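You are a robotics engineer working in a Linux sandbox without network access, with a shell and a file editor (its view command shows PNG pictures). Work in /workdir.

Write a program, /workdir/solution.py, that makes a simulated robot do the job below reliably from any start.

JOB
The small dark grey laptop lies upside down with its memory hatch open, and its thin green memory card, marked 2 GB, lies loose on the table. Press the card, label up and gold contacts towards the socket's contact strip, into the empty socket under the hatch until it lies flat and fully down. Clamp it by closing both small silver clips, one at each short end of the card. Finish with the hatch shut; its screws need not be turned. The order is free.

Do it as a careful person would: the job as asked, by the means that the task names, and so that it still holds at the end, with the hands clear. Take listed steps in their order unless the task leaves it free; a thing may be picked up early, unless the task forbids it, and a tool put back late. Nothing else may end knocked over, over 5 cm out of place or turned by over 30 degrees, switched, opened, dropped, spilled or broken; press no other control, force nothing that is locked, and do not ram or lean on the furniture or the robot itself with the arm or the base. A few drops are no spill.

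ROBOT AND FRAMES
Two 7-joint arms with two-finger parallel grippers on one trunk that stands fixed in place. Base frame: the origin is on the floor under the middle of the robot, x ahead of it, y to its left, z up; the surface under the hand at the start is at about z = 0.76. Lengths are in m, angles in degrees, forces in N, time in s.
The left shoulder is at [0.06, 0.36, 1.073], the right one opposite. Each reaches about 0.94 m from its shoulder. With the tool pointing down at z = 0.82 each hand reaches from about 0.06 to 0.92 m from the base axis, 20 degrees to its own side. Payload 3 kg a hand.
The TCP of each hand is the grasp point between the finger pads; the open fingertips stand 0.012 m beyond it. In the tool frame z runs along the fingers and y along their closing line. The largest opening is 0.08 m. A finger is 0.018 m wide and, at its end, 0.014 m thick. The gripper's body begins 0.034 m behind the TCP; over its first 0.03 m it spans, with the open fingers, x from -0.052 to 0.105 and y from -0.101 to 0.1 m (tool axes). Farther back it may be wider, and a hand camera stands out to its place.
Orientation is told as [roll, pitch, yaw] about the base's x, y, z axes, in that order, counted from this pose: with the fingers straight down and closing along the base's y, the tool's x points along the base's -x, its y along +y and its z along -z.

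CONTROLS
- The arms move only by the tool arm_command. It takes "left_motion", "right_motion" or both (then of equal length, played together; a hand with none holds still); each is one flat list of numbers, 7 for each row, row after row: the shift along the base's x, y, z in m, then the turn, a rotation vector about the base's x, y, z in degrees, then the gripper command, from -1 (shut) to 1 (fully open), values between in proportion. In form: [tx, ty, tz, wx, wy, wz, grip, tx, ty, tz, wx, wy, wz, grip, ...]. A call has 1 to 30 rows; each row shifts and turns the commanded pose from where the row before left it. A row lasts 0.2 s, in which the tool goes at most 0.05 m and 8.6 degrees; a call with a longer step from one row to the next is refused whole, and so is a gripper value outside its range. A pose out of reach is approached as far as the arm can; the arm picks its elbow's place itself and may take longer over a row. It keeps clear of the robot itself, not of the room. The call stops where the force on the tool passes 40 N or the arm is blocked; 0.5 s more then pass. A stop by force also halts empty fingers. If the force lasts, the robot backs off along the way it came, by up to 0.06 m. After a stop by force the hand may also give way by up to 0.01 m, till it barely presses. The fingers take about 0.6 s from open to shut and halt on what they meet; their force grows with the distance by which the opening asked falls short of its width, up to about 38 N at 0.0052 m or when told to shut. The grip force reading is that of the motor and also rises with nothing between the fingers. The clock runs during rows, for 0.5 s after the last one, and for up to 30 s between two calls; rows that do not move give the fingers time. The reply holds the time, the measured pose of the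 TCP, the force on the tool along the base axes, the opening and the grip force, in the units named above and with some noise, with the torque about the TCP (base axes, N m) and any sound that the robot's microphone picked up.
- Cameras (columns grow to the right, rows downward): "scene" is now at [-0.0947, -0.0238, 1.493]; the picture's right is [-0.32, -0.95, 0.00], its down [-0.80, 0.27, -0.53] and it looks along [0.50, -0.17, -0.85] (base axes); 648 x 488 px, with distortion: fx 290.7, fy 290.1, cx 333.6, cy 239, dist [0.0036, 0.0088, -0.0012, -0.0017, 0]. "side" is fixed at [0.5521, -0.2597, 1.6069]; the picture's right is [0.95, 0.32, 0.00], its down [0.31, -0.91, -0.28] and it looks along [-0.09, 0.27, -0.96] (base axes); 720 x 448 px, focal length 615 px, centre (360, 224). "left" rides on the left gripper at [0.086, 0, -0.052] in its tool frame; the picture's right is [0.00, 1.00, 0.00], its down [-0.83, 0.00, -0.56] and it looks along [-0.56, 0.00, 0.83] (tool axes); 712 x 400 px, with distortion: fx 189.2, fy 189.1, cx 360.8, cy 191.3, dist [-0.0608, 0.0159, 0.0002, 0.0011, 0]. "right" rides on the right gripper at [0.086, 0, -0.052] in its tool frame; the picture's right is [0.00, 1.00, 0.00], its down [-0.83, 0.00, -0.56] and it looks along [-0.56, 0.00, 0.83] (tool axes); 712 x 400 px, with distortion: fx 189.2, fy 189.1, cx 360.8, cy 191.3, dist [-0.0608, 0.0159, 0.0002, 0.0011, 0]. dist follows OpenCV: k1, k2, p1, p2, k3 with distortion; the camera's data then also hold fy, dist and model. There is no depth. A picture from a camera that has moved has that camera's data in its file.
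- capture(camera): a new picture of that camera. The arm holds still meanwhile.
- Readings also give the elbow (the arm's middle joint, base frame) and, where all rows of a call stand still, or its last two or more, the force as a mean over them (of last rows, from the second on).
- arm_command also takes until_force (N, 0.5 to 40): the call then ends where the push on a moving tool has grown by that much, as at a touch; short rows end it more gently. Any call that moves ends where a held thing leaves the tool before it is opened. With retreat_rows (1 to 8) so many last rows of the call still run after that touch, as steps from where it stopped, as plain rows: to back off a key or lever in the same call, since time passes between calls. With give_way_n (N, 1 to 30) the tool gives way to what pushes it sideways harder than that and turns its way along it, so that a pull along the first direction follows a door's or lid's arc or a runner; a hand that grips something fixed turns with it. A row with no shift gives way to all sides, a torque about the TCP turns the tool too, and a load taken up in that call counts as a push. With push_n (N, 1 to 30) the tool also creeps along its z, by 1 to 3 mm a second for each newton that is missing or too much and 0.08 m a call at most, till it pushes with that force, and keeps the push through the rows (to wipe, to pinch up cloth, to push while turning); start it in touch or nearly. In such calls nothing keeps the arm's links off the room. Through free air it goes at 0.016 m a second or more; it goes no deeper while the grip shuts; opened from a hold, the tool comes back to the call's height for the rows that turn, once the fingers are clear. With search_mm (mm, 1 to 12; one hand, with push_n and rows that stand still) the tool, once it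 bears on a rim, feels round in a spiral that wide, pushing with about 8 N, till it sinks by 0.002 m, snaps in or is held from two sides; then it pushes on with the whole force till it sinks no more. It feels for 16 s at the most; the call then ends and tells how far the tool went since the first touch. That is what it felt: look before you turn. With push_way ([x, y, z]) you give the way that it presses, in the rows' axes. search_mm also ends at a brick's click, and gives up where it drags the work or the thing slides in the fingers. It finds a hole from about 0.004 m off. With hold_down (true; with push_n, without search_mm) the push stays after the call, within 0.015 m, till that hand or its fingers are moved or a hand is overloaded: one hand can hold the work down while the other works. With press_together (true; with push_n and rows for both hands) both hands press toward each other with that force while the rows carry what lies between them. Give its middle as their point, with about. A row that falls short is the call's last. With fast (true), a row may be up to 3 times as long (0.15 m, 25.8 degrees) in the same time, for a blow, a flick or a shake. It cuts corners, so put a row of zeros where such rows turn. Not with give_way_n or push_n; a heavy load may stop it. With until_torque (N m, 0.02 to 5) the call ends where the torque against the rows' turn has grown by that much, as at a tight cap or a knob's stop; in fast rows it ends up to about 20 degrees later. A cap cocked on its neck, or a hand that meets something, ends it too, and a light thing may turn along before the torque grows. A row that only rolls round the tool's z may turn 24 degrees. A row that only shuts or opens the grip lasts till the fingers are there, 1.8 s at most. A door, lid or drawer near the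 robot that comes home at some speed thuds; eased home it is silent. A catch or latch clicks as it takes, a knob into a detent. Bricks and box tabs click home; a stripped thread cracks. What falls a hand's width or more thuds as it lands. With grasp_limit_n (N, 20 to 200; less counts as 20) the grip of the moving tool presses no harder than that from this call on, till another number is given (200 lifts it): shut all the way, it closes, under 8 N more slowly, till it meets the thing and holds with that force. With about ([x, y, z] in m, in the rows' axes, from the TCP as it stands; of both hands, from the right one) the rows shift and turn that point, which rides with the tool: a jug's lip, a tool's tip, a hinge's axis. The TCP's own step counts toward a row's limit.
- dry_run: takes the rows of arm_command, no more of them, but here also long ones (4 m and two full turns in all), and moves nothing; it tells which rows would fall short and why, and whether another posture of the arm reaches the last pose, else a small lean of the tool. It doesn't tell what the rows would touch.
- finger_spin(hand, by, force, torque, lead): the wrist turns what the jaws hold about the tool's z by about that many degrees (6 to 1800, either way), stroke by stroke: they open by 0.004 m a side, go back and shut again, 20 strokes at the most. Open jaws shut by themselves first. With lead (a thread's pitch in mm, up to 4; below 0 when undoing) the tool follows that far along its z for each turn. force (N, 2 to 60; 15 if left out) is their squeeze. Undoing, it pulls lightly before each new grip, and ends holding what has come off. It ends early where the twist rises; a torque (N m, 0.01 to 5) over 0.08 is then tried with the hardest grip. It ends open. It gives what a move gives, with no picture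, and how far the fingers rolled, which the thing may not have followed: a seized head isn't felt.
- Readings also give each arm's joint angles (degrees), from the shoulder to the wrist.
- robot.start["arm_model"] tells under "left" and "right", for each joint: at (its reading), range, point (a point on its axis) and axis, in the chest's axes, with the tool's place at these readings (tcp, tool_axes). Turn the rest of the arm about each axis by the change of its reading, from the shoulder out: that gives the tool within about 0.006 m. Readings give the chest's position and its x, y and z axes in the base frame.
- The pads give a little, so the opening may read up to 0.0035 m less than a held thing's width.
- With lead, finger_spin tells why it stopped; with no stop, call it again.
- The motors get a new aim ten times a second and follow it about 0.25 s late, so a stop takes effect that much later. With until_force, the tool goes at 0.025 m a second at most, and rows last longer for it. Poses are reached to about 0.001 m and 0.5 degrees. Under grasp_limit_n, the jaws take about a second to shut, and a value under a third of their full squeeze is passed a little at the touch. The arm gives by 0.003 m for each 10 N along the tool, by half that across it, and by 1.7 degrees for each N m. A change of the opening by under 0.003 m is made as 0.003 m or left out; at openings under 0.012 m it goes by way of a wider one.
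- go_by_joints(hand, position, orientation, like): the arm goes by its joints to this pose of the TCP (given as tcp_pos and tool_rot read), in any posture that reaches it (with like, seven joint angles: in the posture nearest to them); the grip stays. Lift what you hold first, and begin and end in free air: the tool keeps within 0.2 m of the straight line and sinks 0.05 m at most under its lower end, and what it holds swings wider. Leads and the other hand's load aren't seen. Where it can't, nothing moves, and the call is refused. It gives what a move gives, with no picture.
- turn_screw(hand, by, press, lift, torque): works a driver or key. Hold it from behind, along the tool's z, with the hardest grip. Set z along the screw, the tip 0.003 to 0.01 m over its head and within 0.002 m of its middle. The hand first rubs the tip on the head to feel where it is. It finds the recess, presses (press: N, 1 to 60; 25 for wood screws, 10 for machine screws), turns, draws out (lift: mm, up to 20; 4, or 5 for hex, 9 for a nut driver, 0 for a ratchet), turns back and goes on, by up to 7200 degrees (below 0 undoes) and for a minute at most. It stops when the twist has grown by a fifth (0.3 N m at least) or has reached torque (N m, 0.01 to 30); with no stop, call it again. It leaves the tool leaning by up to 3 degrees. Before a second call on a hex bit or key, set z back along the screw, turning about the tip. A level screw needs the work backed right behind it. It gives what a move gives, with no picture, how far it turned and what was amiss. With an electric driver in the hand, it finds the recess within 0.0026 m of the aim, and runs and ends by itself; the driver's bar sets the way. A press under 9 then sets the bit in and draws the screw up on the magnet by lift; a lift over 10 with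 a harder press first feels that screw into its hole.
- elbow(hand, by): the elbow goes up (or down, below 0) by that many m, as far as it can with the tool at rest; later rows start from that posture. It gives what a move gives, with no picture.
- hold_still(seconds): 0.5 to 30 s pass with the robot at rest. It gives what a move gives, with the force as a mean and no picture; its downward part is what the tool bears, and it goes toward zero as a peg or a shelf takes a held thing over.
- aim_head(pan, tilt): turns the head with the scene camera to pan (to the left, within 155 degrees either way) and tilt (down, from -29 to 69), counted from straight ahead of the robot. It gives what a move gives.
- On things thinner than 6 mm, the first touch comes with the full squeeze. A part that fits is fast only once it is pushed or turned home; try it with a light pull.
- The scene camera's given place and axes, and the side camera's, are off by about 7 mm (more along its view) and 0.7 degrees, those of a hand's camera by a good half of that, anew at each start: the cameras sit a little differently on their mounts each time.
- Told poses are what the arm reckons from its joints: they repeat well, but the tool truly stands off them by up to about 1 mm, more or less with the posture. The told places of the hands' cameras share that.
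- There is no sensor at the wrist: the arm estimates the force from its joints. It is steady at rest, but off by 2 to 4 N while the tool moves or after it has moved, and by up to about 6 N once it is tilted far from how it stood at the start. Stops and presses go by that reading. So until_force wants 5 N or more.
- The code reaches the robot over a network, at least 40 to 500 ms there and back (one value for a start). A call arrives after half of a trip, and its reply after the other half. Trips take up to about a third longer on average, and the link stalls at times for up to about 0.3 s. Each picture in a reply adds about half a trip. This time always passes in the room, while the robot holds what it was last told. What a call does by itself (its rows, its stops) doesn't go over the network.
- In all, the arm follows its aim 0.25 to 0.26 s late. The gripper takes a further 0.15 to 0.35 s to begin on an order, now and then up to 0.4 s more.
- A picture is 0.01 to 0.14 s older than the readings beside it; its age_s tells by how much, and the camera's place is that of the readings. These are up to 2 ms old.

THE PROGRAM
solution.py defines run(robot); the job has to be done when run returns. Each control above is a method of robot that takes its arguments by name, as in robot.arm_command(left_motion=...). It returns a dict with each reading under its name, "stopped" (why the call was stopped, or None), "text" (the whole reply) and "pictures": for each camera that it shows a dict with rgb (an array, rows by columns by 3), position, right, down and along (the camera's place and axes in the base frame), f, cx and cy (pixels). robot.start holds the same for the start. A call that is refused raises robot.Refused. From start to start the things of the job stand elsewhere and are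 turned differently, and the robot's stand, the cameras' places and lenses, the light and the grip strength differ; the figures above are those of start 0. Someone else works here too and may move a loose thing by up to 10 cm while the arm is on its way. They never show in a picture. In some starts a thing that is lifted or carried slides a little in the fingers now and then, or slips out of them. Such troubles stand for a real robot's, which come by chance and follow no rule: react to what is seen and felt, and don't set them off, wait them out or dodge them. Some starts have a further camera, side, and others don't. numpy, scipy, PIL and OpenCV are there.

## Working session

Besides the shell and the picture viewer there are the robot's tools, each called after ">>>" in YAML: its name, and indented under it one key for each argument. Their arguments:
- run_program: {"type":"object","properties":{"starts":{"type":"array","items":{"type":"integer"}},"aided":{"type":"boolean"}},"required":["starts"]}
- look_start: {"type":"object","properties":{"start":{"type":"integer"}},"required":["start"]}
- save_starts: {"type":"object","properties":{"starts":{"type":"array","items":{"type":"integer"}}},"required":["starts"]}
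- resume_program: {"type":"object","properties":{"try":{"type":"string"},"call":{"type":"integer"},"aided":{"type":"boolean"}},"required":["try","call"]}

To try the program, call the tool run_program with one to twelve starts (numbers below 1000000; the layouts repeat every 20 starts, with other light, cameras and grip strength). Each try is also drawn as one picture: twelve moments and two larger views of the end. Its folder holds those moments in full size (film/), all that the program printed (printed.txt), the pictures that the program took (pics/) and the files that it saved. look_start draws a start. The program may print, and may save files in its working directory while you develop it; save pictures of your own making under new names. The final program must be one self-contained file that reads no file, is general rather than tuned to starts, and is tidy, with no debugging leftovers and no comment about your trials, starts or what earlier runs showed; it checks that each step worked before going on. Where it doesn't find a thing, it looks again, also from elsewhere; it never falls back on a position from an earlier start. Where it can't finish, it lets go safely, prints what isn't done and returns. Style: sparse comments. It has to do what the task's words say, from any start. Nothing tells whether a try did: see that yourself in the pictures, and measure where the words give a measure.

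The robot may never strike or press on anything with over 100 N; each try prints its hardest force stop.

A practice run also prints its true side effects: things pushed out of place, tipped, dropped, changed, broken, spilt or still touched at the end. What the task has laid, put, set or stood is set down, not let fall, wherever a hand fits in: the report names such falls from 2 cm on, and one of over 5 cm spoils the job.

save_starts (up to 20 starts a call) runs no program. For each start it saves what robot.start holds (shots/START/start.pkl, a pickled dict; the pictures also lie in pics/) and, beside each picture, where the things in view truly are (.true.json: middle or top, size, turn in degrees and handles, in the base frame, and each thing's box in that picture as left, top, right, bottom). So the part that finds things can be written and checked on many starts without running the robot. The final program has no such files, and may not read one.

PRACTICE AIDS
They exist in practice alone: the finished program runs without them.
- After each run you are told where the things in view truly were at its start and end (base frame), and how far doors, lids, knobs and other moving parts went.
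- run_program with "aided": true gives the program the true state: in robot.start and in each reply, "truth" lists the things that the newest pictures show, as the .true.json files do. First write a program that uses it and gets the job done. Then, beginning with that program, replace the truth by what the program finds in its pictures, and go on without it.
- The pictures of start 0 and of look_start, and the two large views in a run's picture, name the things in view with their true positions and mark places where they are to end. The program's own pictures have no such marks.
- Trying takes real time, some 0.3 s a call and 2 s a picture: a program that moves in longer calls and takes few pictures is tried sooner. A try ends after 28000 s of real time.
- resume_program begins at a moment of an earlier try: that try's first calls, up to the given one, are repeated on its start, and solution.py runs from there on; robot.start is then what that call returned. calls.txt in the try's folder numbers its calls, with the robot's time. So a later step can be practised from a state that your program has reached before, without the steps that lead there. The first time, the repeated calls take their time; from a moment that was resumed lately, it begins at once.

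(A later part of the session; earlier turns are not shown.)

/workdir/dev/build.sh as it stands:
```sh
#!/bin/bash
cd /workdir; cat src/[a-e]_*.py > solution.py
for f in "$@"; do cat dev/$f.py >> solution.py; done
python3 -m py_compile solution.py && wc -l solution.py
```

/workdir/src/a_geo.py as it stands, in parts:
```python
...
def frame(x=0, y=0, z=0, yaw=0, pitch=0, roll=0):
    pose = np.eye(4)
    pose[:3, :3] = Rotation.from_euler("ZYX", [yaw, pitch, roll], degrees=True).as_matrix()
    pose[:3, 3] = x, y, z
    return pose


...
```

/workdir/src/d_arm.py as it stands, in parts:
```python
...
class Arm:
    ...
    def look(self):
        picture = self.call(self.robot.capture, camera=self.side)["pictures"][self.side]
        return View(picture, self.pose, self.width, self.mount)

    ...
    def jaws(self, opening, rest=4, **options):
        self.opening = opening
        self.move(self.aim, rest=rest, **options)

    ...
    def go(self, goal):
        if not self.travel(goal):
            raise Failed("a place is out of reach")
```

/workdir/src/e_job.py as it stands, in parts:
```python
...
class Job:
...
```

>>> run_program:
  starts: [305,304,311]
  aided: true

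```text
start 305: the program ran to its end; ended at 177 s after 105 calls; force stops 0; side effects: none; picture: runs/034_start305/film.png
truly, at the start (base frame, m): small laptop middle [0.57, -0.05, 0.773], turned 90.0 degrees; memory hatch middle [0.525, -0.05, 0.825], turned to 118.2 degrees (shut 0.0, open 120.0); drinking glass middle [0.68, 0.41, 0.815], turned 90.0 degrees; kitchen scale middle [0.47, 0.23, 0.769], turned -90.0 degrees; water beaker middle [0.81, 0.42, 0.825], turned 90.0 degrees; kitchen scale tare button middle [0.384, 0.175, 0.779], slid to -0.0 (shut 0.0, open 0.002); memory module middle [0.41, 0.0, 0.762], turned 90.0 degrees; pliers middle [0.797, -0.167, 0.768], turned 100.0 degrees; microfibre cloth middle [0.899, 0.151, 0.763], its own corners [[1.076, -0.006, 0.763], [1.055, 0.317, 0.764], [0.732, 0.302, 0.763], [0.753, -0.02, 0.765]], 100% lying open
truly, at the end (base frame, m): small laptop middle [0.57, -0.05, 0.773], turned 90.0 degrees; memory hatch middle [0.588, -0.05, 0.788], turned to 1.1 degrees (shut 0.0, open 120.0); memory module middle [0.58, -0.05, 0.782], turned 90.0 degrees; kitchen scale tare button middle [0.384, 0.175, 0.779], slid to -0.0 (shut 0.0, open 0.002); kitchen scale middle [0.47, 0.23, 0.769], turned -90.0 degrees; drinking glass middle [0.68, 0.41, 0.815], turned 90.0 degrees; pliers middle [0.797, -0.167, 0.768], turned 100.0 degrees; parts bin middle [0.65, 0.63, 0.797], turned 160.0 degrees
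truly, parts that move: memory hatch turns from 0 (shut) to 120 (open) degrees: 118.2 at the start, 1.1 to 118.8 on the way, 1.1 at the end; kitchen scale tare button slides from 0 (shut) to 2 (open) mm: -0 at the start, -0 to -0 on the way, -0 at the end; left memory clip turns from 0 (shut) to 65 (open) degrees: 65 at the start, -0 to 65 on the way, -0 at the end; right memory clip turns from 0 (shut) to 65 (open) degrees: 65 at the start, -0 to 65 on the way, -0 at the end; left hatch screw turns from 0 (shut) to 1440 (open) degrees: -0 at the start, -0 to -0 on the way, 0 at the end; spray bottle trigger turns from 0 (shut) to 20 (open) degrees: -0 at the start, -0 to -0 on the way, -0 at the end; right hatch screw turns from 0 (shut) to 1440 (open) degrees: -0 at the start, -0 to -0 on the way, 0 at the end

start 304: the program ran to its end; ended at 200 s after 103 calls; force stops 0; side effects: none; picture: runs/034_start304/film.png
truly, at the start (base frame, m): small laptop middle [0.47, 0.05, 0.773], turned 90.0 degrees; left memory clip middle [0.472, 0.01, 0.782], turned to 65.0 degrees (shut 0.0, open 65.0); right memory clip middle [0.472, 0.09, 0.782], turned to 65.0 degrees (shut 0.0, open 65.0); memory hatch middle [0.425, 0.05, 0.825], turned to 118.2 degrees (shut 0.0, open 120.0); drinking glass middle [0.58, 0.51, 0.815], turned 90.0 degrees; pliers middle [0.697, -0.068, 0.768], turned 100.0 degrees; water beaker middle [0.71, 0.52, 0.825], turned 90.0 degrees; kitchen scale middle [0.37, 0.33, 0.769], turned -90.0 degrees; microfibre cloth middle [0.799, 0.251, 0.763], its own corners [[0.976, 0.093, 0.763], [0.955, 0.416, 0.764], [0.633, 0.402, 0.763], [0.653, 0.08, 0.765]], 100% lying open; spray bottle middle [0.88, -0.15, 0.895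], turned 120.0 degrees; kitchen scale tare button middle [0.284, 0.275, 0.779], slid to -0.0 (shut 0.0, open 0.002); memory module middle [0.31, 0.1, 0.762], turned 90.0 degrees
truly, at the end (base frame, m): small laptop middle [0.473, 0.048, 0.773], turned 90.0 degrees; memory hatch middle [0.491, 0.048, 0.788], turned to 1.1 degrees (shut 0.0, open 120.0); left hatch screw middle [0.52, 0.008, 0.791], turned to 0.0 degrees (shut 0.0, open 1440.0); right hatch screw middle [0.52, 0.088, 0.791], turned to 0.0 degrees (shut 0.0, open 1440.0); memory module middle [0.483, 0.048, 0.782], turned 90.0 degrees; pliers middle [0.697, -0.068, 0.768], turned 100.0 degrees; spray bottle trigger middle [0.898, -0.182, 0.985], turned to -0.0 degrees (shut 0.0, open 20.0); spray bottle middle [0.88, -0.15, 0.895], turned 120.0 degrees; microfibre cloth middle [0.799, 0.251, 0.763], its own corners [[0.976, 0.093, 0.763], [0.955, 0.416, 0.764], [0.633, 0.402, 0.763], [0.653, 0.08, 0.765]], 100% lying open
truly, parts that move: left memory clip turns from 0 (shut) to 65 (open) degrees: 65 at the start, -0 to 65 on the way, -0 at the end; right memory clip turns from 0 (shut) to 65 (open) degrees: 65 at the start, -0 to 65 on the way, -0 at the end; memory hatch turns from 0 (shut) to 120 (open) degrees: 118.2 at the start, 1.1 to 119.2 on the way, 1.1 at the end; kitchen scale tare button slides from 0 (shut) to 2 (open) mm: -0 at the start, -0 to -0 on the way, -0 at the end; right hatch screw turns from 0 (shut) to 1440 (open) degrees: -0 at the start, -0 to -0 on the way, 0 at the end; left hatch screw turns from 0 (shut) to 1440 (open) degrees: -0 at the start, -0 to -0 on the way, 0 at the end; spray bottle trigger turns from 0 (shut) to 20 (open) degrees: -0 at the start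, -0 to -0 on the way, -0 at the end

start 311: the program ran to its end; ended at 171 s after 102 calls; force stops 0; side effects: none; picture: runs/034_start311/film.png
truly, at the start (base frame, m): small laptop middle [0.47, -0.05, 0.773], turned 90.0 degrees; memory hatch middle [0.425, -0.05, 0.825], turned to 118.2 degrees (shut 0.0, open 120.0); kitchen scale middle [0.37, 0.23, 0.769], turned -90.0 degrees; drinking glass middle [0.58, 0.41, 0.815], turned 90.0 degrees; pliers middle [0.697, -0.167, 0.768], turned 100.0 degrees; kitchen scale tare button middle [0.284, 0.175, 0.779], slid to -0.0 (shut 0.0, open 0.002); water beaker middle [0.71, 0.42, 0.825], turned 90.0 degrees; memory module middle [0.31, 0.0, 0.762], turned 90.0 degrees; microfibre cloth middle [0.799, 0.151, 0.763], its own corners [[0.976, -0.006, 0.763], [0.955, 0.317, 0.764], [0.632, 0.302, 0.763], [0.653, -0.02, 0.765]], 100% lying open
truly, at the end (base frame, m): small laptop middle [0.47, -0.051, 0.773], turned 90.0 degrees; memory hatch middle [0.488, -0.051, 0.788], turned to 1.1 degrees (shut 0.0, open 120.0); memory module middle [0.48, -0.051, 0.782], turned 90.0 degrees; drinking glass middle [0.58, 0.41, 0.815], turned 90.0 degrees; pliers middle [0.697, -0.167, 0.768], turned 100.0 degrees; kitchen scale middle [0.37, 0.23, 0.769], turned -90.0 degrees; parts bin middle [0.55, 0.63, 0.797], turned 160.0 degrees; microfibre cloth middle [0.799, 0.151, 0.763], its own corners [[0.976, -0.006, 0.763], [0.955, 0.317, 0.764], [0.632, 0.302, 0.763], [0.653, -0.02, 0.765]], 100% lying open; kitchen scale tare button middle [0.284, 0.175, 0.779], slid to -0.0 (shut 0.0, open 0.002); water beaker middle [0.71, 0.42, 0.825], turned 90.0 degrees
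truly, parts that move: memory hatch turns from 0 (shut) to 120 (open) degrees: 118.2 at the start, 1.1 to 119 on the way, 1.1 at the end; kitchen scale tare button slides from 0 (shut) to 2 (open) mm: -0 at the start, -0 to -0 on the way, -0 at the end; left memory clip turns from 0 (shut) to 65 (open) degrees: 65 at the start, 0 to 65 on the way, 0 at the end; right memory clip turns from 0 (shut) to 65 (open) degrees: 65 at the start, -0 to 65 on the way, -0 at the end; left hatch screw turns from 0 (shut) to 1440 (open) degrees: -0 at the start, -0 to -0 on the way, 0 at the end; spray bottle trigger turns from 0 (shut) to 20 (open) degrees: -0 at the start, -0 to -0 on the way, -0 at the end; right hatch screw turns from 0 (shut) to 1440 (open) degrees: -0 at the start, -0 to -0 on the way, 0 at the end
```

```bash
cd /workdir && head -1 runs/034_start305/verbose.txt; python3 dev/sum.py 034 | sed 's/  */ /g'; for s in 305 304; do echo $s; sed 's/  */ /g' runs/034_start$s/verbose.txt | grep -A22 "look 15" | grep -E "^ t|in_hand|fit"| cut -c1-160; done
```

```text
cwd /workdir/runs/034_start305
034_start304 Tl picks [(-168, 50)] held [(8.6, -0.6, 0.0), (8.4, -0.9, 0.4)] insp 4 [-1.2 -0.2 -0.5 -0.6 0.5 -0.2] minsh 0.74 0.70 F3 Scc [29.77] 
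034_start305 Tr picks [(-168, 49)] held [(7.9, -0.6, -0.0), (8.0, -2.2, 5.0)] insp 4 [-0.9 0. 0.1 -0.3 -1.9 0.2] minsh 0.68 0.79 F9 Scc [29.78] 
034_start311 Tr picks [(-169, 50)] held [(7.9, -0.7, -0.0), (8.4, -0.5, -1.7)] insp 4 [-0.6 -0.1 0.5 -0.2 1.4 0.2] minsh 0.78 0.81 F7 Scc [30.06] 
305
 fit card share 0.99 n84 [ 2.41 0.26 38.93 0.1 24.92 0.13]
 in_hand [ 7.58 -0.44 -2.44 0.05 5.12 0.01]
 fit laptop share 0.76 n73 [-0.18 -0.14 0. -0.05 0. 0. ]
 t80.5 lay_in [ 0.69 2.13 39. 1.29 19.7 3.3 ] F [0.7 0.8 0.9] w66.6 
 t82.7 lay_in [ 0.17 2.13 34.41 1.29 19.8 3.3 ] F [0.4 1. 2.4] w66.6 
 t84.7 lay_in [-0.11 -1.06 34.01 1.39 19.7 3.4 ] F [0.9 2.3 1.8] w66.6 
 t86.4 lay_in [-0.16 -0.6 32.71 0.09 20. -0.1 ] F [-2.2 -0.2 4.6] w66.6 
 fit card share 0.79 n70 [ 6.6 -0.78 27.89 0.12 24.96 -0.08]
 in_hand [ 8. -0.18 -2.22 0.04 4.96 0.01]
 fit laptop share 0.82 n103 [ 0.23 -0.09 -0. -0.03 0. 0. ]
 t89.8 lay_in [ 3.73 0.1 32.5 0.22 19.9 -0.1 ] F [-2.2 -0.3 3.2] w66.6 
 t92.0 lay_in [ 4.83 0.2 32.8 0.22 19.9 -0.1 ] F [0.7 0.7 0.9] w71.7 
 t93.6 slide [ 8.93 0.72 46.2 0.22 19.9 -0.1 ] F [0.8 0.6 1.5] w71.7 
 t95.0 inspect [ 5.33 0.2 47.6 0.22 19.9 -0.1 ] F [0.9 0.6 2.2] w79.7 
 fit card share 0.95 n80 [ 9.24 0.03 20.42 -0.21 -1.88 0.25]
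 fit laptop share 0.88 n108 [ 0.18 0.02 -0. 0.04 -0. 0. ]
 t100.0 press_home [ 5.15 0.18 47.5 0.17 19.9 -0.1 ] F [0.9 0.6 2.4] w0.0 
 t101.6 press_home [-0.75 0.36 37. 0.17 19.9 -0.1 ] F [2. 1.5 1.1] w0.0 
304
 fit card share 0.93 n78 [ 1.4 0.3 38.95 -0.05 24.9 -0.1 ]
 in_hand [ 8.58 0.23 -0.49 -0.11 0.5 0.15]
 fit laptop share 0.85 n79 [-0.28 -0.08 -0. -0.19 0. -0. ]
 t98.7 lay_in [-1.74 1.73 38.36 1.57 24.4 3.3 ] F [-0.4 -1.2 1.1] w66.6 
 t101.1 lay_in [-1.94 1.23 33.36 1.57 24.4 3.3 ] F [ 0.1 -1.4 1.4] w66.6 
 t103.3 lay_in [-1.25 -0.66 33.26 1.67 24.4 3.4 ] F [-0.1 1.7 1. ] w66.6 
 t105.3 lay_in [-1.62 -1.9 31.83 0.47 24.3 0.3 ] F [-0.1 0.2 0.8] w66.6 
 fit card share 0.80 n68 [ 5.62 -2.05 27.54 0.4 24.73 0.43]
 in_hand [ 8.37 -0.22 -0.93 -0.06 0.43 0.16]
 fit laptop share 0.87 n94 [-0.68 -1.78 -0. -0.39 0. -0. ]
 t109.0 lay_in [ 3.46 -0.07 31.33 0.16 24.3 -0.3 ] F [-1.2 -0.8 1.1] w66.6 
 t111.4 lay_in [ 3.36 0.13 31.97 0.06 24.8 -0.3 ] F [-0.7 -1. 1.4] w71.7 
 t113.2 slide [ 7.46 0.15 45.87 0.06 24.8 -0.3 ] F [-0.2 -1. 1.5] w71.7 
 t115.0 inspect [ 4.97 0.19 48.1 -0.04 20.1 -0.1 ] F [ 0. -1.3 1.1] w79.7 
 fit card share 0.79 n70 [11.91 0.15 19.83 -0.37 0.48 -0.18]
 fit laptop share 0.79 n109 [ 3.09 0.28 -0. 0.27 0. -0. ]
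 t120.5 press_home [ 1.88 -0.1 48.1 -0.31 20.1 -0.1 ] F [ 0. -1.4 1.2] w0.0 
 t122.1 press_home [-1.6 0. 36.79 -0.31 20. -0.1 ] F [ 0.4 -0.7 1.4] w0.0 
```

```bash
cd /workdir && cat > dev/inj.py <<'EOF'


# ---- development: injected troubles ----
import os
START=int(os.getcwd().split('start')[-1]); KIND,K=START//100,START%20
_lay=Job.lay_in; DONE=[]
def lay(self,held):
    arm=self.arm
    if KIND==4 and not DONE:
        DONE.append(1)
        x=[-168,-130,-100,-80,-65,-45,-20,9][K%8]; f=(x+168)/177
        arm.go(self.laptop@frame(x,50*(1-f),125+5*f,pitch=25*f)); arm.jaws(72); arm.jaws(0); arm.look()
    _lay(self,held)
Job.lay_in=lay
EOF
dev/build.sh trace inj
```

```text
771 solution.py
```

>>> run_program:
  starts: [400,401,402,403,404,405,406,407]
  aided: true

```text
start 400: the program ran to its end; ended at 208 s after 136 calls; force stops 0; side effects: none; picture: runs/035_start400/film.png
truly, at the start (base frame, m): small laptop middle [0.57, -0.05, 0.773], turned 90.0 degrees; memory hatch middle [0.525, -0.05, 0.825], turned to 118.2 degrees (shut 0.0, open 120.0); kitchen scale middle [0.47, 0.23, 0.769], turned -90.0 degrees; kitchen scale tare button middle [0.384, 0.175, 0.779], slid to -0.0 (shut 0.0, open 0.002); memory module middle [0.41, 0.0, 0.762], turned 90.0 degrees; drinking glass middle [0.68, 0.41, 0.815], turned 90.0 degrees; spray bottle trigger middle [0.998, -0.281, 0.985], turned to -0.0 degrees (shut 0.0, open 20.0); pliers middle [0.797, -0.167, 0.768], turned 100.0 degrees; water beaker middle [0.81, 0.42, 0.825], turned 90.0 degrees; spray bottle middle [0.98, -0.25, 0.895], turned 120.0 degrees; microfibre cloth middle [0.899, 0.151, 0.763], its own corners [[1.076, -0.006, 0.763], [1.055, 0.317, 0.764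], [0.732, 0.302, 0.763], [0.753, -0.02, 0.765]], 100% lying open
truly, at the end (base frame, m): small laptop middle [0.57, -0.051, 0.773], turned 90.0 degrees; memory hatch middle [0.588, -0.051, 0.788], turned to 1.1 degrees (shut 0.0, open 120.0); memory module middle [0.58, -0.051, 0.782], turned 89.0 degrees; kitchen scale tare button middle [0.384, 0.175, 0.779], slid to -0.0 (shut 0.0, open 0.002); kitchen scale middle [0.47, 0.23, 0.769], turned -90.0 degrees; drinking glass middle [0.68, 0.41, 0.815], turned 90.0 degrees; pliers middle [0.797, -0.167, 0.768], turned 100.0 degrees; parts bin middle [0.65, 0.63, 0.797], turned 160.0 degrees
truly, parts that move: memory hatch turns from 0 (shut) to 120 (open) degrees: 118.2 at the start, 1.1 to 118.8 on the way, 1.1 at the end; kitchen scale tare button slides from 0 (shut) to 2 (open) mm: -0 at the start, -0 to -0 on the way, -0 at the end; spray bottle trigger turns from 0 (shut) to 20 (open) degrees: -0 at the start, -0 to -0 on the way, -0 at the end; left memory clip turns from 0 (shut) to 65 (open) degrees: 65 at the start, -0 to 65 on the way, -0 at the end; right memory clip turns from 0 (shut) to 65 (open) degrees: 65 at the start, -0 to 65 on the way, -0 at the end; right hatch screw turns from 0 (shut) to 1440 (open) degrees: -0 at the start, -0 to -0 on the way, 0 at the end; left hatch screw turns from 0 (shut) to 1440 (open) degrees: -0 at the start, -0 to -0 on the way, 0 at the end

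start 401: the program ran to its end; ended at 223 s after 138 calls; force stops 0; side effects: none; picture: runs/035_start401/film.png
truly, at the start (base frame, m): small laptop middle [0.47, 0.05, 0.773], turned 90.0 degrees; memory hatch middle [0.425, 0.05, 0.825], turned to 118.2 degrees (shut 0.0, open 120.0); kitchen scale middle [0.37, 0.33, 0.769], turned -90.0 degrees; kitchen scale tare button middle [0.284, 0.275, 0.779], slid to -0.0 (shut 0.0, open 0.002); drinking glass middle [0.58, 0.51, 0.815], turned 90.0 degrees; memory module middle [0.31, 0.1, 0.762], turned 90.0 degrees; spray bottle trigger middle [0.898, -0.182, 0.985], turned to -0.0 degrees (shut 0.0, open 20.0); pliers middle [0.697, -0.068, 0.768], turned 100.0 degrees; water beaker middle [0.71, 0.52, 0.825], turned 90.0 degrees; spray bottle middle [0.88, -0.15, 0.895], turned 120.0 degrees; microfibre cloth middle [0.799, 0.251, 0.763], its own corners [[0.976, 0.093, 0.763], [0.955, 0.416, 0.764], [0.633, 0.402, 0.763], [0.653, 0.08, 0.765]], 100% lying open
truly, at the end (base frame, m): small laptop middle [0.47, 0.049, 0.773], turned 90.0 degrees; memory hatch middle [0.488, 0.049, 0.788], turned to 1.1 degrees (shut 0.0, open 120.0); left hatch screw middle [0.517, 0.009, 0.791], turned to 0.0 degrees (shut 0.0, open 1440.0); right hatch screw middle [0.517, 0.089, 0.791], turned to 0.0 degrees (shut 0.0, open 1440.0); memory module middle [0.48, 0.049, 0.782], turned 90.0 degrees; pliers middle [0.697, -0.068, 0.768], turned 100.0 degrees; spray bottle trigger middle [0.898, -0.182, 0.985], turned to -0.0 degrees (shut 0.0, open 20.0); spray bottle middle [0.88, -0.15, 0.895], turned 120.0 degrees; microfibre cloth middle [0.799, 0.251, 0.763], its own corners [[0.976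, 0.093, 0.763], [0.955, 0.416, 0.764], [0.633, 0.402, 0.763], [0.653, 0.08, 0.765]], 100% lying open
truly, parts that move: memory hatch turns from 0 (shut) to 120 (open) degrees: 118.2 at the start, 1.1 to 119.3 on the way, 1.1 at the end; kitchen scale tare button slides from 0 (shut) to 2 (open) mm: -0 at the start, -0 to -0 on the way, -0 at the end; spray bottle trigger turns from 0 (shut) to 20 (open) degrees: -0 at the start, -0 to -0 on the way, -0 at the end; left memory clip turns from 0 (shut) to 65 (open) degrees: 65 at the start, 0 to 65 on the way, 0 at the end; right memory clip turns from 0 (shut) to 65 (open) degrees: 65 at the start, -0 to 65 on the way, -0 at the end; left hatch screw turns from 0 (shut) to 1440 (open) degrees: -0 at the start, -0 to -0 on the way, 0 at the end; right hatch screw turns from 0 (shut) to 1440 (open) degrees: -0 at the start, -0 to -0 on the way, 0 at the end

start 402: the program ran to its end; ended at 255 s after 208 calls; force stops 0; side effects: memory old tipped; picture: runs/035_start402/film.png
truly, at the start (base frame, m): small laptop middle [0.57, 0.0, 0.773], turned 90.0 degrees; memory hatch middle [0.525, 0.0, 0.825], turned to 118.2 degrees (shut 0.0, open 120.0); kitchen scale middle [0.47, 0.28, 0.769], turned -90.0 degrees; drinking glass middle [0.68, 0.46, 0.815], turned 90.0 degrees; kitchen scale tare button middle [0.384, 0.225, 0.779], slid to -0.0 (shut 0.0, open 0.002); pliers middle [0.797, -0.118, 0.768], turned 100.0 degrees; memory module middle [0.41, 0.05, 0.762], turned 90.0 degrees; water beaker middle [0.81, 0.47, 0.825], turned 90.0 degrees; spray bottle trigger middle [0.998, -0.232, 0.985], turned to -0.0 degrees (shut 0.0, open 20.0); microfibre cloth middle [0.899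, 0.201, 0.763], its own corners [[1.076, 0.043, 0.763], [1.055, 0.366, 0.764], [0.733, 0.352, 0.763], [0.753, 0.03, 0.765]], 100% lying open; spray bottle middle [0.98, -0.2, 0.895], turned 120.0 degrees
truly, at the end (base frame, m): small laptop middle [0.57, 0.0, 0.773], turned 90.0 degrees; memory hatch middle [0.525, 0.0, 0.825], turned to 118.2 degrees (shut 0.0, open 120.0); memory module middle [0.371, 0.035, 0.762], turned 81.0 degrees; kitchen scale tare button middle [0.384, 0.225, 0.779], slid to -0.0 (shut 0.0, open 0.002); kitchen scale middle [0.47, 0.28, 0.769], turned -90.0 degrees; drinking glass middle [0.68, 0.46, 0.815], turned 90.0 degrees; pliers middle [0.797, -0.118, 0.768], turned 100.0 degrees
truly, parts that move: memory hatch turns from 0 (shut) to 120 (open) degrees: 118.2 at the start, 118.2 to 118.2 on the way, 118.2 at the end; kitchen scale tare button slides from 0 (shut) to 2 (open) mm: -0 at the start, -0 to -0 on the way, -0 at the end; spray bottle trigger turns from 0 (shut) to 20 (open) degrees: -0 at the start, -0 to -0 on the way, -0 at the end; left memory clip turns from 0 (shut) to 65 (open) degrees: 65 at the start, 65 to 65 on the way, 65 at the end; right memory clip turns from 0 (shut) to 65 (open) degrees: 65 at the start, 65 to 65 on the way, 65 at the end; left hatch screw turns from 0 (shut) to 1440 (open) degrees: -0 at the start, -0 to -0 on the way, 0 at the end; right hatch screw turns from 0 (shut) to 1440 (open) degrees: -0 at the start, -0 to -0 on the way, 0 at the end
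Not done: seat the card, close the clips, shut the hatch (the card was not found).

start 403: the program ran to its end; ended at 176 s after 119 calls; force stops 0; side effects: none; picture: runs/035_start403/film.png
truly, at the start (base frame, m): small laptop middle [0.62, 0.0, 0.773], turned 90.0 degrees; memory hatch middle [0.575, 0.0, 0.825], turned to 118.2 degrees (shut 0.0, open 120.0); kitchen scale tare button middle [0.434, 0.225, 0.779], slid to -0.0 (shut 0.0, open 0.002); kitchen scale middle [0.52, 0.28, 0.769], turned -90.0 degrees; memory module middle [0.46, 0.05, 0.762], turned 90.0 degrees; drinking glass middle [0.73, 0.46, 0.815], turned 90.0 degrees; pliers middle [0.847, -0.117, 0.768], turned 100.0 degrees
truly, at the end (base frame, m): small laptop middle [0.62, 0.0, 0.773], turned 90.0 degrees; memory hatch middle [0.574, 0.0, 0.825], turned to 118.6 degrees (shut 0.0, open 120.0); memory module middle [0.474, -0.05, 0.762], turned -97.0 degrees; kitchen scale tare button middle [0.434, 0.225, 0.779], slid to -0.0 (shut 0.0, open 0.002); kitchen scale middle [0.52, 0.28, 0.769], turned -90.0 degrees; drinking glass middle [0.73, 0.46, 0.815], turned 90.0 degrees; pliers middle [0.847, -0.117, 0.768], turned 100.0 degrees
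truly, parts that move: memory hatch turns from 0 (shut) to 120 (open) degrees: 118.2 at the start, 118.2 to 118.6 on the way, 118.6 at the end; kitchen scale tare button slides from 0 (shut) to 2 (open) mm: -0 at the start, -0 to -0 on the way, -0 at the end; left memory clip turns from 0 (shut) to 65 (open) degrees: 65 at the start, 65 to 65 on the way, 65 at the end; right memory clip turns from 0 (shut) to 65 (open) degrees: 65 at the start, 65 to 65 on the way, 65 at the end; left hatch screw turns from 0 (shut) to 1440 (open) degrees: -0 at the start, -0 to -0 on the way, 0 at the end; spray bottle trigger turns from 0 (shut) to 20 (open) degrees: -0 at the start, -0 to -0 on the way, -0 at the end; right hatch screw turns from 0 (shut) to 1440 (open) degrees: -0 at the start, -0 to -0 on the way, 0 at the end
Not done: seat the card, close the clips, shut the hatch (the card lies too near the hatch).

start 404: the program ran to its end; ended at 1660 s after 818 calls; force stops 0; side effects: none; picture: runs/035_start404/film.png
truly, at the start (base frame, m): small laptop middle [0.47, 0.05, 0.773], turned 90.0 degrees; left memory clip middle [0.472, 0.011, 0.782], turned to 65.0 degrees (shut 0.0, open 65.0); right memory clip middle [0.472, 0.09, 0.782], turned to 65.0 degrees (shut 0.0, open 65.0); memory hatch middle [0.425, 0.05, 0.825], turned to 118.2 degrees (shut 0.0, open 120.0); pliers middle [0.697, -0.067, 0.768], turned 100.0 degrees; spray bottle trigger middle [0.898, -0.181, 0.985], turned to -0.0 degrees (shut 0.0, open 20.0); drinking glass middle [0.58, 0.51, 0.815], turned 90.0 degrees; microfibre cloth middle [0.799, 0.251, 0.763], its own corners [[0.976, 0.094, 0.763], [0.955, 0.417, 0.764], [0.632, 0.402, 0.763], [0.653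, 0.08, 0.765]], 100% lying open; spray bottle middle [0.88, -0.15, 0.895], turned 120.0 degrees; water beaker middle [0.71, 0.52, 0.825], turned 90.0 degrees; kitchen scale middle [0.37, 0.33, 0.769], turned -90.0 degrees
truly, at the end (base frame, m): small laptop middle [0.493, 0.044, 0.773], turned 89.0 degrees; left memory clip middle [0.495, 0.004, 0.782], turned to 65.0 degrees (shut 0.0, open 65.0); memory hatch middle [0.447, 0.045, 0.824], turned to 120.0 degrees (shut 0.0, open 120.0); left hatch screw middle [0.43, 0.005, 0.849], turned to 0.0 degrees (shut 0.0, open 1440.0); right hatch screw middle [0.431, 0.085, 0.849], turned to 0.0 degrees (shut 0.0, open 1440.0); memory module middle [0.5, 0.049, 0.782], turned 88.0 degrees; pliers middle [0.697, -0.067, 0.768], turned 100.0 degrees; spray bottle trigger middle [0.898, -0.181, 0.985], turned to -0.0 degrees (shut 0.0, open 20.0); spray bottle middle [0.88, -0.15, 0.895], turned 120.0 degrees; microfibre cloth middle [0.799, 0.251, 0.763], its own corners [[0.976, 0.094, 0.763], [0.955, 0.417, 0.764], [0.632, 0.402, 0.763], [0.653, 0.08, 0.765]], 100% lying open
truly, parts that move: left memory clip turns from 0 (shut) to 65 (open) degrees: 65 at the start, 65 to 65 on the way, 65 at the end; right memory clip turns from 0 (shut) to 65 (open) degrees: 65 at the start, 65 to 65 on the way, 65 at the end; memory hatch turns from 0 (shut) to 120 (open) degrees: 118.2 at the start, 118.2 to 120 on the way, 120 at the end; spray bottle trigger turns from 0 (shut) to 20 (open) degrees: -0 at the start, -0 to -0 on the way, -0 at the end; kitchen scale tare button slides from 0 (shut) to 2 (open) mm: -0 at the start, -0 to -0 on the way, -0 at the end; left hatch screw turns from 0 (shut) to 1440 (open)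 degrees: -0 at the start, -0 to -0 on the way, 0 at the end; right hatch screw turns from 0 (shut) to 1440 (open) degrees: -0 at the start, -0 to -0 on the way, 0 at the end
Not done: seat the card, close the clips, shut the hatch (the card does not go down in its socket).

start 405: the program ran to its end; ended at 1626 s after 884 calls; force stops 0; side effects: none; picture: runs/035_start405/film.png
truly, at the start (base frame, m): small laptop middle [0.57, -0.05, 0.773], turned 90.0 degrees; left memory clip middle [0.572, -0.089, 0.782], turned to 65.0 degrees (shut 0.0, open 65.0); memory hatch middle [0.525, -0.05, 0.825], turned to 118.2 degrees (shut 0.0, open 120.0); kitchen scale middle [0.47, 0.23, 0.769], turned -90.0 degrees; kitchen scale tare button middle [0.384, 0.175, 0.779], slid to -0.0 (shut 0.0, open 0.002); drinking glass middle [0.68, 0.41, 0.815], turned 90.0 degrees; memory module middle [0.41, 0.0, 0.762], turned 90.0 degrees; water beaker middle [0.81, 0.42, 0.825], turned 90.0 degrees; pliers middle [0.797, -0.167, 0.768], turned 100.0 degrees
truly, at the end (base frame, m): small laptop middle [0.613, -0.058, 0.773], turned 88.0 degrees; left memory clip middle [0.614, -0.098, 0.782], turned to 65.0 degrees (shut 0.0, open 65.0); memory hatch middle [0.567, -0.056, 0.824], turned to 120.0 degrees (shut 0.0, open 120.0); memory module middle [0.62, -0.053, 0.782], turned 86.0 degrees; kitchen scale tare button middle [0.384, 0.175, 0.779], slid to -0.0 (shut 0.0, open 0.002); kitchen scale middle [0.47, 0.23, 0.769], turned -90.0 degrees; drinking glass middle [0.68, 0.41, 0.815], turned 90.0 degrees; pliers middle [0.797, -0.167, 0.768], turned 100.0 degrees; parts bin middle [0.65, 0.63, 0.797], turned 160.0 degrees
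truly, parts that move: left memory clip turns from 0 (shut) to 65 (open) degrees: 65 at the start, 65 to 65 on the way, 65 at the end; memory hatch turns from 0 (shut) to 120 (open) degrees: 118.2 at the start, 118.2 to 120 on the way, 120 at the end; kitchen scale tare button slides from 0 (shut) to 2 (open) mm: -0 at the start, -0 to -0 on the way, -0 at the end; right memory clip turns from 0 (shut) to 65 (open) degrees: 65 at the start, 65 to 65 on the way, 65 at the end; left hatch screw turns from 0 (shut) to 1440 (open) degrees: -0 at the start, -0 to -0 on the way, 0 at the end; spray bottle trigger turns from 0 (shut) to 20 (open) degrees: -0 at the start, -0 to -0 on the way, -0 at the end; right hatch screw turns from 0 (shut) to 1440 (open) degrees: -0 at the start, -0 to -0 on the way, 0 at the end
Not done: seat the card, close the clips, shut the hatch (the card does not go down in its socket).

start 406: the program ran to its end; ended at 1067 s after 484 calls; force stops 0; side effects: none; picture: runs/035_start406/film.png
truly, at the start (base frame, m): small laptop middle [0.52, -0.1, 0.773], turned 90.0 degrees; left memory clip middle [0.522, -0.139, 0.782], turned to 65.0 degrees (shut 0.0, open 65.0); right memory clip middle [0.522, -0.06, 0.782], turned to 65.0 degrees (shut 0.0, open 65.0); memory hatch middle [0.475, -0.1, 0.825], turned to 118.2 degrees (shut 0.0, open 120.0); drinking glass middle [0.63, 0.36, 0.815], turned 90.0 degrees; water beaker middle [0.76, 0.37, 0.825], turned 90.0 degrees; kitchen scale middle [0.42, 0.18, 0.769], turned -90.0 degrees; microfibre cloth middle [0.849, 0.101, 0.763], its own corners [[1.026, -0.056, 0.763], [1.005, 0.267, 0.764], [0.682, 0.252, 0.763], [0.703, -0.07, 0.765]], 100% lying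 open; pliers middle [0.747, -0.217, 0.768], turned 100.0 degrees; kitchen scale tare button middle [0.334, 0.125, 0.779], slid to -0.0 (shut 0.0, open 0.002); memory module middle [0.36, -0.05, 0.762], turned 90.0 degrees
truly, at the end (base frame, m): small laptop middle [0.532, -0.104, 0.773], turned 89.0 degrees; left memory clip middle [0.533, -0.143, 0.782], turned to 65.0 degrees (shut 0.0, open 65.0); right memory clip middle [0.535, -0.064, 0.782], turned to 65.0 degrees (shut 0.0, open 65.0); memory hatch middle [0.486, -0.103, 0.824], turned to 120.0 degrees (shut 0.0, open 120.0); memory module middle [0.546, -0.102, 0.785], turned 121.0 degrees; kitchen scale middle [0.42, 0.18, 0.769], turned -90.0 degrees; kitchen scale tare button middle [0.334, 0.125, 0.779], slid to -0.0 (shut 0.0, open 0.002); drinking glass middle [0.63, 0.36, 0.815], turned 90.0 degrees; parts bin middle [0.6, 0.58, 0.797], turned 160.0 degrees; pliers middle [0.747, -0.217, 0.768], turned 100.0 degrees; microfibre cloth middle [0.849, 0.101, 0.763], its own corners [[1.026, -0.056, 0.763], [1.005, 0.267, 0.764], [0.682, 0.252, 0.763], [0.703, -0.07, 0.765]], 100% lying open; water beaker middle [0.76, 0.37, 0.825], turned 90.0 degrees
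truly, parts that move: left memory clip turns from 0 (shut) to 65 (open) degrees: 65 at the start, 65 to 65 on the way, 65 at the end; right memory clip turns from 0 (shut) to 65 (open) degrees: 65 at the start, 65 to 65 on the way, 65 at the end; memory hatch turns from 0 (shut) to 120 (open) degrees: 118.2 at the start, 118.2 to 120 on the way, 120 at the end; kitchen scale tare button slides from 0 (shut) to 2 (open) mm: -0 at the start, -0 to -0 on the way, -0 at the end; left hatch screw turns from 0 (shut) to 1440 (open) degrees: -0 at the start, -0 to -0 on the way, 0 at the end; right hatch screw turns from 0 (shut) to 1440 (open) degrees: -0 at the start, -0 to -0 on the way, 0 at the end
Not done: seat the card, close the clips, shut the hatch (the card does not go down in its socket).

start 407: the program ran to its end; ended at 1098 s after 486 calls; force stops 0; side effects: none; picture: runs/035_start407/film.png
truly, at the start (base frame, m): small laptop middle [0.47, 0.05, 0.773], turned 90.0 degrees; left memory clip middle [0.472, 0.011, 0.782], turned to 65.0 degrees (shut 0.0, open 65.0); right memory clip middle [0.472, 0.09, 0.782], turned to 65.0 degrees (shut 0.0, open 65.0); memory hatch middle [0.425, 0.05, 0.825], turned to 118.2 degrees (shut 0.0, open 120.0); spray bottle trigger middle [0.898, -0.181, 0.985], turned to -0.0 degrees (shut 0.0, open 20.0); kitchen scale middle [0.37, 0.33, 0.769], turned -90.0 degrees; spray bottle middle [0.88, -0.15, 0.895], turned 120.0 degrees; pliers middle [0.697, -0.067, 0.768], turned 100.0 degrees; kitchen scale tare button middle [0.284, 0.275, 0.779], slid to -0.0 (shut 0.0, open 0.002); drinking glass middle [0.58, 0.51, 0.815], turned 90.0 degrees; memory module middle [0.31, 0.1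, 0.762], turned 90.0 degrees; water beaker middle [0.71, 0.52, 0.825], turned 90.0 degrees
truly, at the end (base frame, m): small laptop middle [0.471, 0.048, 0.773], turned 90.0 degrees; left memory clip middle [0.473, 0.009, 0.782], turned to 65.0 degrees (shut 0.0, open 65.0); right memory clip middle [0.473, 0.088, 0.782], turned to 65.0 degrees (shut 0.0, open 65.0); memory hatch middle [0.425, 0.049, 0.824], turned to 120.0 degrees (shut 0.0, open 120.0); left hatch screw middle [0.408, 0.009, 0.849], turned to 0.0 degrees (shut 0.0, open 1440.0); right hatch screw middle [0.408, 0.089, 0.849], turned to 0.0 degrees (shut 0.0, open 1440.0); memory module middle [0.48, 0.051, 0.785], turned 66.0 degrees; pliers middle [0.697, -0.067, 0.768], turned 100.0 degrees; spray bottle trigger middle [0.898, -0.181, 0.985], turned to -0.0 degrees (shut 0.0, open 20.0); spray bottle middle [0.88, -0.15, 0.895], turned 120.0 degrees; microfibre cloth middle [0.799, 0.251, 0.763], its own corners [[0.976, 0.094, 0.763], [0.955, 0.417, 0.764], [0.632, 0.402, 0.763], [0.653, 0.08, 0.765]], 100% lying open
truly, parts that move: left memory clip turns from 0 (shut) to 65 (open) degrees: 65 at the start, 65 to 65 on the way, 65 at the end; right memory clip turns from 0 (shut) to 65 (open) degrees: 65 at the start, 65 to 65 on the way, 65 at the end; memory hatch turns from 0 (shut) to 120 (open) degrees: 118.2 at the start, 118.2 to 120 on the way, 120 at the end; spray bottle trigger turns from 0 (shut) to 20 (open) degrees: -0 at the start, -0 to -0 on the way, -0 at the end; kitchen scale tare button slides from 0 (shut) to 2 (open) mm: -0 at the start, -0 to -0 on the way, -0 at the end; left hatch screw turns from 0 (shut) to 1440 (open) degrees: -0 at the start, -0 to -0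 on the way, 0 at the end; right hatch screw turns from 0 (shut) to 1440 (open) degrees: -0 at the start, -0 to -0 on the way, 0 at the end
Not done: seat the card, close the clips, shut the hatch (the card does not go down in its socket).
```

```bash
cd /workdir && for s in 404 405 406 407; do echo $s; sed 's/  */ /g' runs/035_start$s/verbose.txt | grep -E "^ inspect|FAILED|heard" | head -14 | cut -c1-110; done;  sed 's/  */ /g' runs/035_start404/verbose.txt | grep -m1 -A26 "^ inspect" | grep -v "fit\|search" | cut -c1-130;  python3 - <<'EOF'
import pickle,cv2,numpy as np
rows=[]
for s in (404,405,406,407):
    L=pickle.load(open(f'runs/035_start{s}/log.pkl','rb'))
    I=[i for i,(w,o) in enumerate(L) if w=='inspect']
    im=lambda o:list(o['pictures'].values())[0]['rgb']
    cr=lambda x:cv2.resize(x[190:320,250:470],None,fx=2.4,fy=2.4,interpolation=cv2.INTER_CUBIC)
    rows.append(np.hstack([cr(im(L[i][1])) for i in (I[0],I[2],I[-1])]))
    print([[ (t['centre'],t['yaw'],t['tilt']) for t in L[i][1]['truth'] if t['name']=='memory module'] for i in (I[0],I[2],I[-1])])
cv2.imwrite('dev/a.png',(255*(np.vstack(rows)[...,::-1]/255.)**0.7).astype(np.uint8))
EOF
```

```text
404
FAILED the card has slipped in the fingers in in_hand
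 inspect [ -9.11 14.3 2.2 -12.21 -2.33 4.51]
 inspect [ -9.3 13.93 2.13 -12.14 -2.41 4.45]
 inspect [ -9.9 11.78 1.95 -10.39 -2.37 4.25]
 inspect [-10.32 9.75 1.69 -9.75 -2.54 2.59]
 inspect [-9.71 7.22 1.46 -8.17 -2.68 1.62]
 inspect [-10.15 4.98 1.16 -4.84 1.42 2.76]
 inspect [-3.58 5.01 0.61 -4.2 -2.8 1.99]
 inspect [-4.05 5. 0.33 -3.6 -1.2 0.75]
 inspect [-3.76 5.01 0.45 -3.47 -1.02 0.99]
 inspect [-3.89 4.93 0.71 -3.79 0.18 1.33]
FAILED the card does not go down in its socket in press_home
 inspect [-3.71 4.89 0.54 -4.29 -1.41 -0.14]
 inspect [-4.07 5.06 0.41 -3.17 -1.16 0.6 ]
405
FAILED the card has slipped in the fingers in in_hand
 inspect [-11.4 9.03 0.96 -1.87 -1.18 1.33]
 inspect [-10.96 5.32 -0.32 1.28 -0.96 4.98]
 inspect [-3.71 5.13 -0.22 -3.69 -0.73 3.17]
 inspect [-3.33 5.22 -0.79 -2.86 -0.31 4.1 ]
 inspect [-2.9 5.32 -0.79 -2.86 0.03 3.82]
 inspect [-3.22 5.27 -0.13 -1.51 -0.94 6.04]
 inspect [-3.38 5.31 -0.27 -3.21 0.31 3.05]
 inspect [-3.7 5.16 0.39 -5.13 0.17 1.54]
 inspect [-3.67 4.96 0.04 -4.49 -0.58 1.9 ]
 inspect [-3.56 5.29 -0.5 -3.82 0.13 0.48]
FAILED the card does not go down in its socket in press_home
 inspect [-3.28 5.32 -0.75 -2.6 -0.1 3.39]
 inspect [-2.85 5.27 -0.87 -2.43 -1.12 4.74]
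406
FAILED the card has slipped in the fingers in in_hand
 inspect [ 2.26 1.51 3.81 36.75 -8.03 -2.69]
 inspect [ 3.26 1.65 4.05 34.53 -9.36 -2.05]
 inspect [ 3.51 1.25 4.43 36.46 -9.19 -2.64]
 inspect [ 3.32 1.44 4.29 36.08 -8.4 -2.43]
 inspect [ 2.97 1.38 4.24 35.34 -8.63 -2.8 ]
 inspect [ 2.37 1.28 3.82 36.63 -7.93 -2.79]
 inspect [ 2.1 1.62 3.84 34.3 -8.48 -2.45]
 inspect [ 2.76 1.61 4.13 34.03 -9.32 -2.13]
 inspect [ 2.33 1.46 4.14 35.6 -7.82 -2.39]
 inspect [ 3.16 1.54 4.27 34.37 -8.77 -2.38]
FAILED the card does not go down in its socket in press_home
 inspect [ 2.95 1.75 3.98 33.97 -9.44 -2. ]
 inspect [ 3.37 1.62 4.19 34.65 -9.5 -2.69]
407
 t85.8 lay [ 8.68 0.51 129.19 0.02 24.8 -0.2 ] F [-0.4 -1.5 -0.9] w71.6 heard: thud
FAILED the card has slipped in the fingers in in_hand
 inspect [ 5.89 3.05 3.63 -30.59 -6.63 3.79]
 inspect [ -0.32 3.14 2.03 -27.89 -1.77 3.2 ]
 inspect [ -2.84 2.76 2.33 -23.53 -1.24 1.89]
 inspect [ -2.02 2.72 2.57 -25.08 -0.74 1.71]
 inspect [ -1.98 2.68 2.29 -23.86 -1.96 2.77]
 inspect [ -2.04 2.77 2.25 -23.89 -0.77 2.06]
 inspect [ -2.07 2.77 2.41 -24.11 -0.43 1.9 ]
 inspect [ -2.33 2.72 2.61 -23.77 -1.46 1.88]
 inspect [ -1.73 2.64 2.58 -25.01 -0.82 1.74]
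 inspect [ -2.41 2.68 2.36 -24.66 -0.75 2.04]
FAILED the card does not go down in its socket in press_home
 inspect [ -1.32 2.88 1.71 -23.71 -1.61 3.15]
 inspect [ -9.11 14.3 2.2 -12.21 -2.33 4.51]
 t112.6 press_home [ 5.17 0.13 47.61 0.08 20.2 -0.1 ] F [ 0.5 1.5 -0.9] w0.0 
 t114.6 press_home [-8.55 15.33 37.09 -6.02 19.9 -0.3 ] F [ 0.5 1. -3.5] w0.0 
 t118.4 press_home [-8.65 14.93 31.29 -6.02 19.9 -0.3 ] F [0.5 1.9 0.1] w0.0 stopped in row 16 (left hand): touch
 t125.0 press_home [-8.97 -0.15 31.3 5.38 20. -0.1 ] F [ 1.9 2.3 -1.9] w0.0 
 t130.2 press_home [ 1.63 -0.78 31.5 5.88 20. -0.1 ] F [-1.7 1.4 -3.5] w0.0 
 t131.8 press_home [ 1.43 -0.78 43.1 5.88 20. -0.1 ] F [ 0.2 0.7 -3.1] w0.0 
 t133.6 inspect [ 5.61 -0.36 48.2 -0.02 20. -0.1 ] F [ 0.2 0.8 -3.7] w80.0 
 look 20 inspect [ 5.61 -0.36 48.2 -0.02 20. -0.1 ] w80.0 small laptop [0.47, 0.05, 0.773] y90.0 t0 | left clip 65.0 | hatch 120.0
 inspect [ -9.3 13.93 2.13 -12.14 -2.41 4.45]
 t139.5 press_home [ 5.64 -0.43 48.3 -0.17 20. -0.1 ] F [ 0.1 1. -3.7] w0.0 
 t141.5 press_home [-8.79 14.92 38. -6.17 20. -0.2 ] F [ 2.3 0.8 -1.9] w0.0 
 t145.8 press_home [-8.79 14.62 31.2 -6.17 20. -0.2 ] F [1.3 1.7 0.9] w0.0 stopped in row 18 (left hand): touch
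 t152.4 press_home [-8.66 -0.96 30.9 5.63 20.1 0.1 ] F [ 2.2 2.7 -1.2] w0.0 
 t157.4 press_home [ 1.44 -1.6 31.2 5.63 20.1 0.1 ] F [ 0.2 1.8 -2.5] w0.0 
 t159.0 press_home [ 1.64 -0.9 42.8 5.63 20.1 0.1 ] F [ 1.2 1.8 -3.5] w0.0 
 t160.8 inspect [ 5.12 -0.2 48.7 -0.07 20.1 0.1 ] F [ 1.2 2.3 -2.5] w80.0 
 look 21 inspect [ 5.12 -0.2 48.7 -0.07 20.1 0.1 ] w80.0 small laptop [0.47, 0.05, 0.773] y90.0 t0 | left clip 65.0 | hatch 120.0 
 inspect [ -9.9 11.78 1.95 -10.39 -2.37 4.25]
 t167.1 press_home [ 4.97 -0.05 48.7 0. 20.1 0.1 ] F [ 1.2 2.2 -2.4] w0.0 
 t169.1 press_home [-9.49 12.06 38. -5.4 20.1 0.1 ] F [ 0.6 0. -2.5] w0.0 
[[([0.471, 0.064, 0.784], 81.0, 10)], [([0.471, 0.062, 0.784], 83.0, 10)], [([0.5, 0.049, 0.782], 88.0, 7)]]
[[([0.569, -0.041, 0.783], 92.0, 9)], [([0.578, -0.045, 0.782], 89.0, 7)], [([0.619, -0.053, 0.782], 87.0, 7)]]
[[([0.533, -0.098, 0.785], 125.0, 15)], [([0.535, -0.098, 0.786], 125.0, 16)], [([0.545, -0.102, 0.785], 122.0, 16)]]
[[([0.486, 0.053, 0.785], 61.0, 12)], [([0.477, 0.053, 0.785], 66.0, 4)], [([0.479, 0.051, 0.785], 67.0, 4)]]
```

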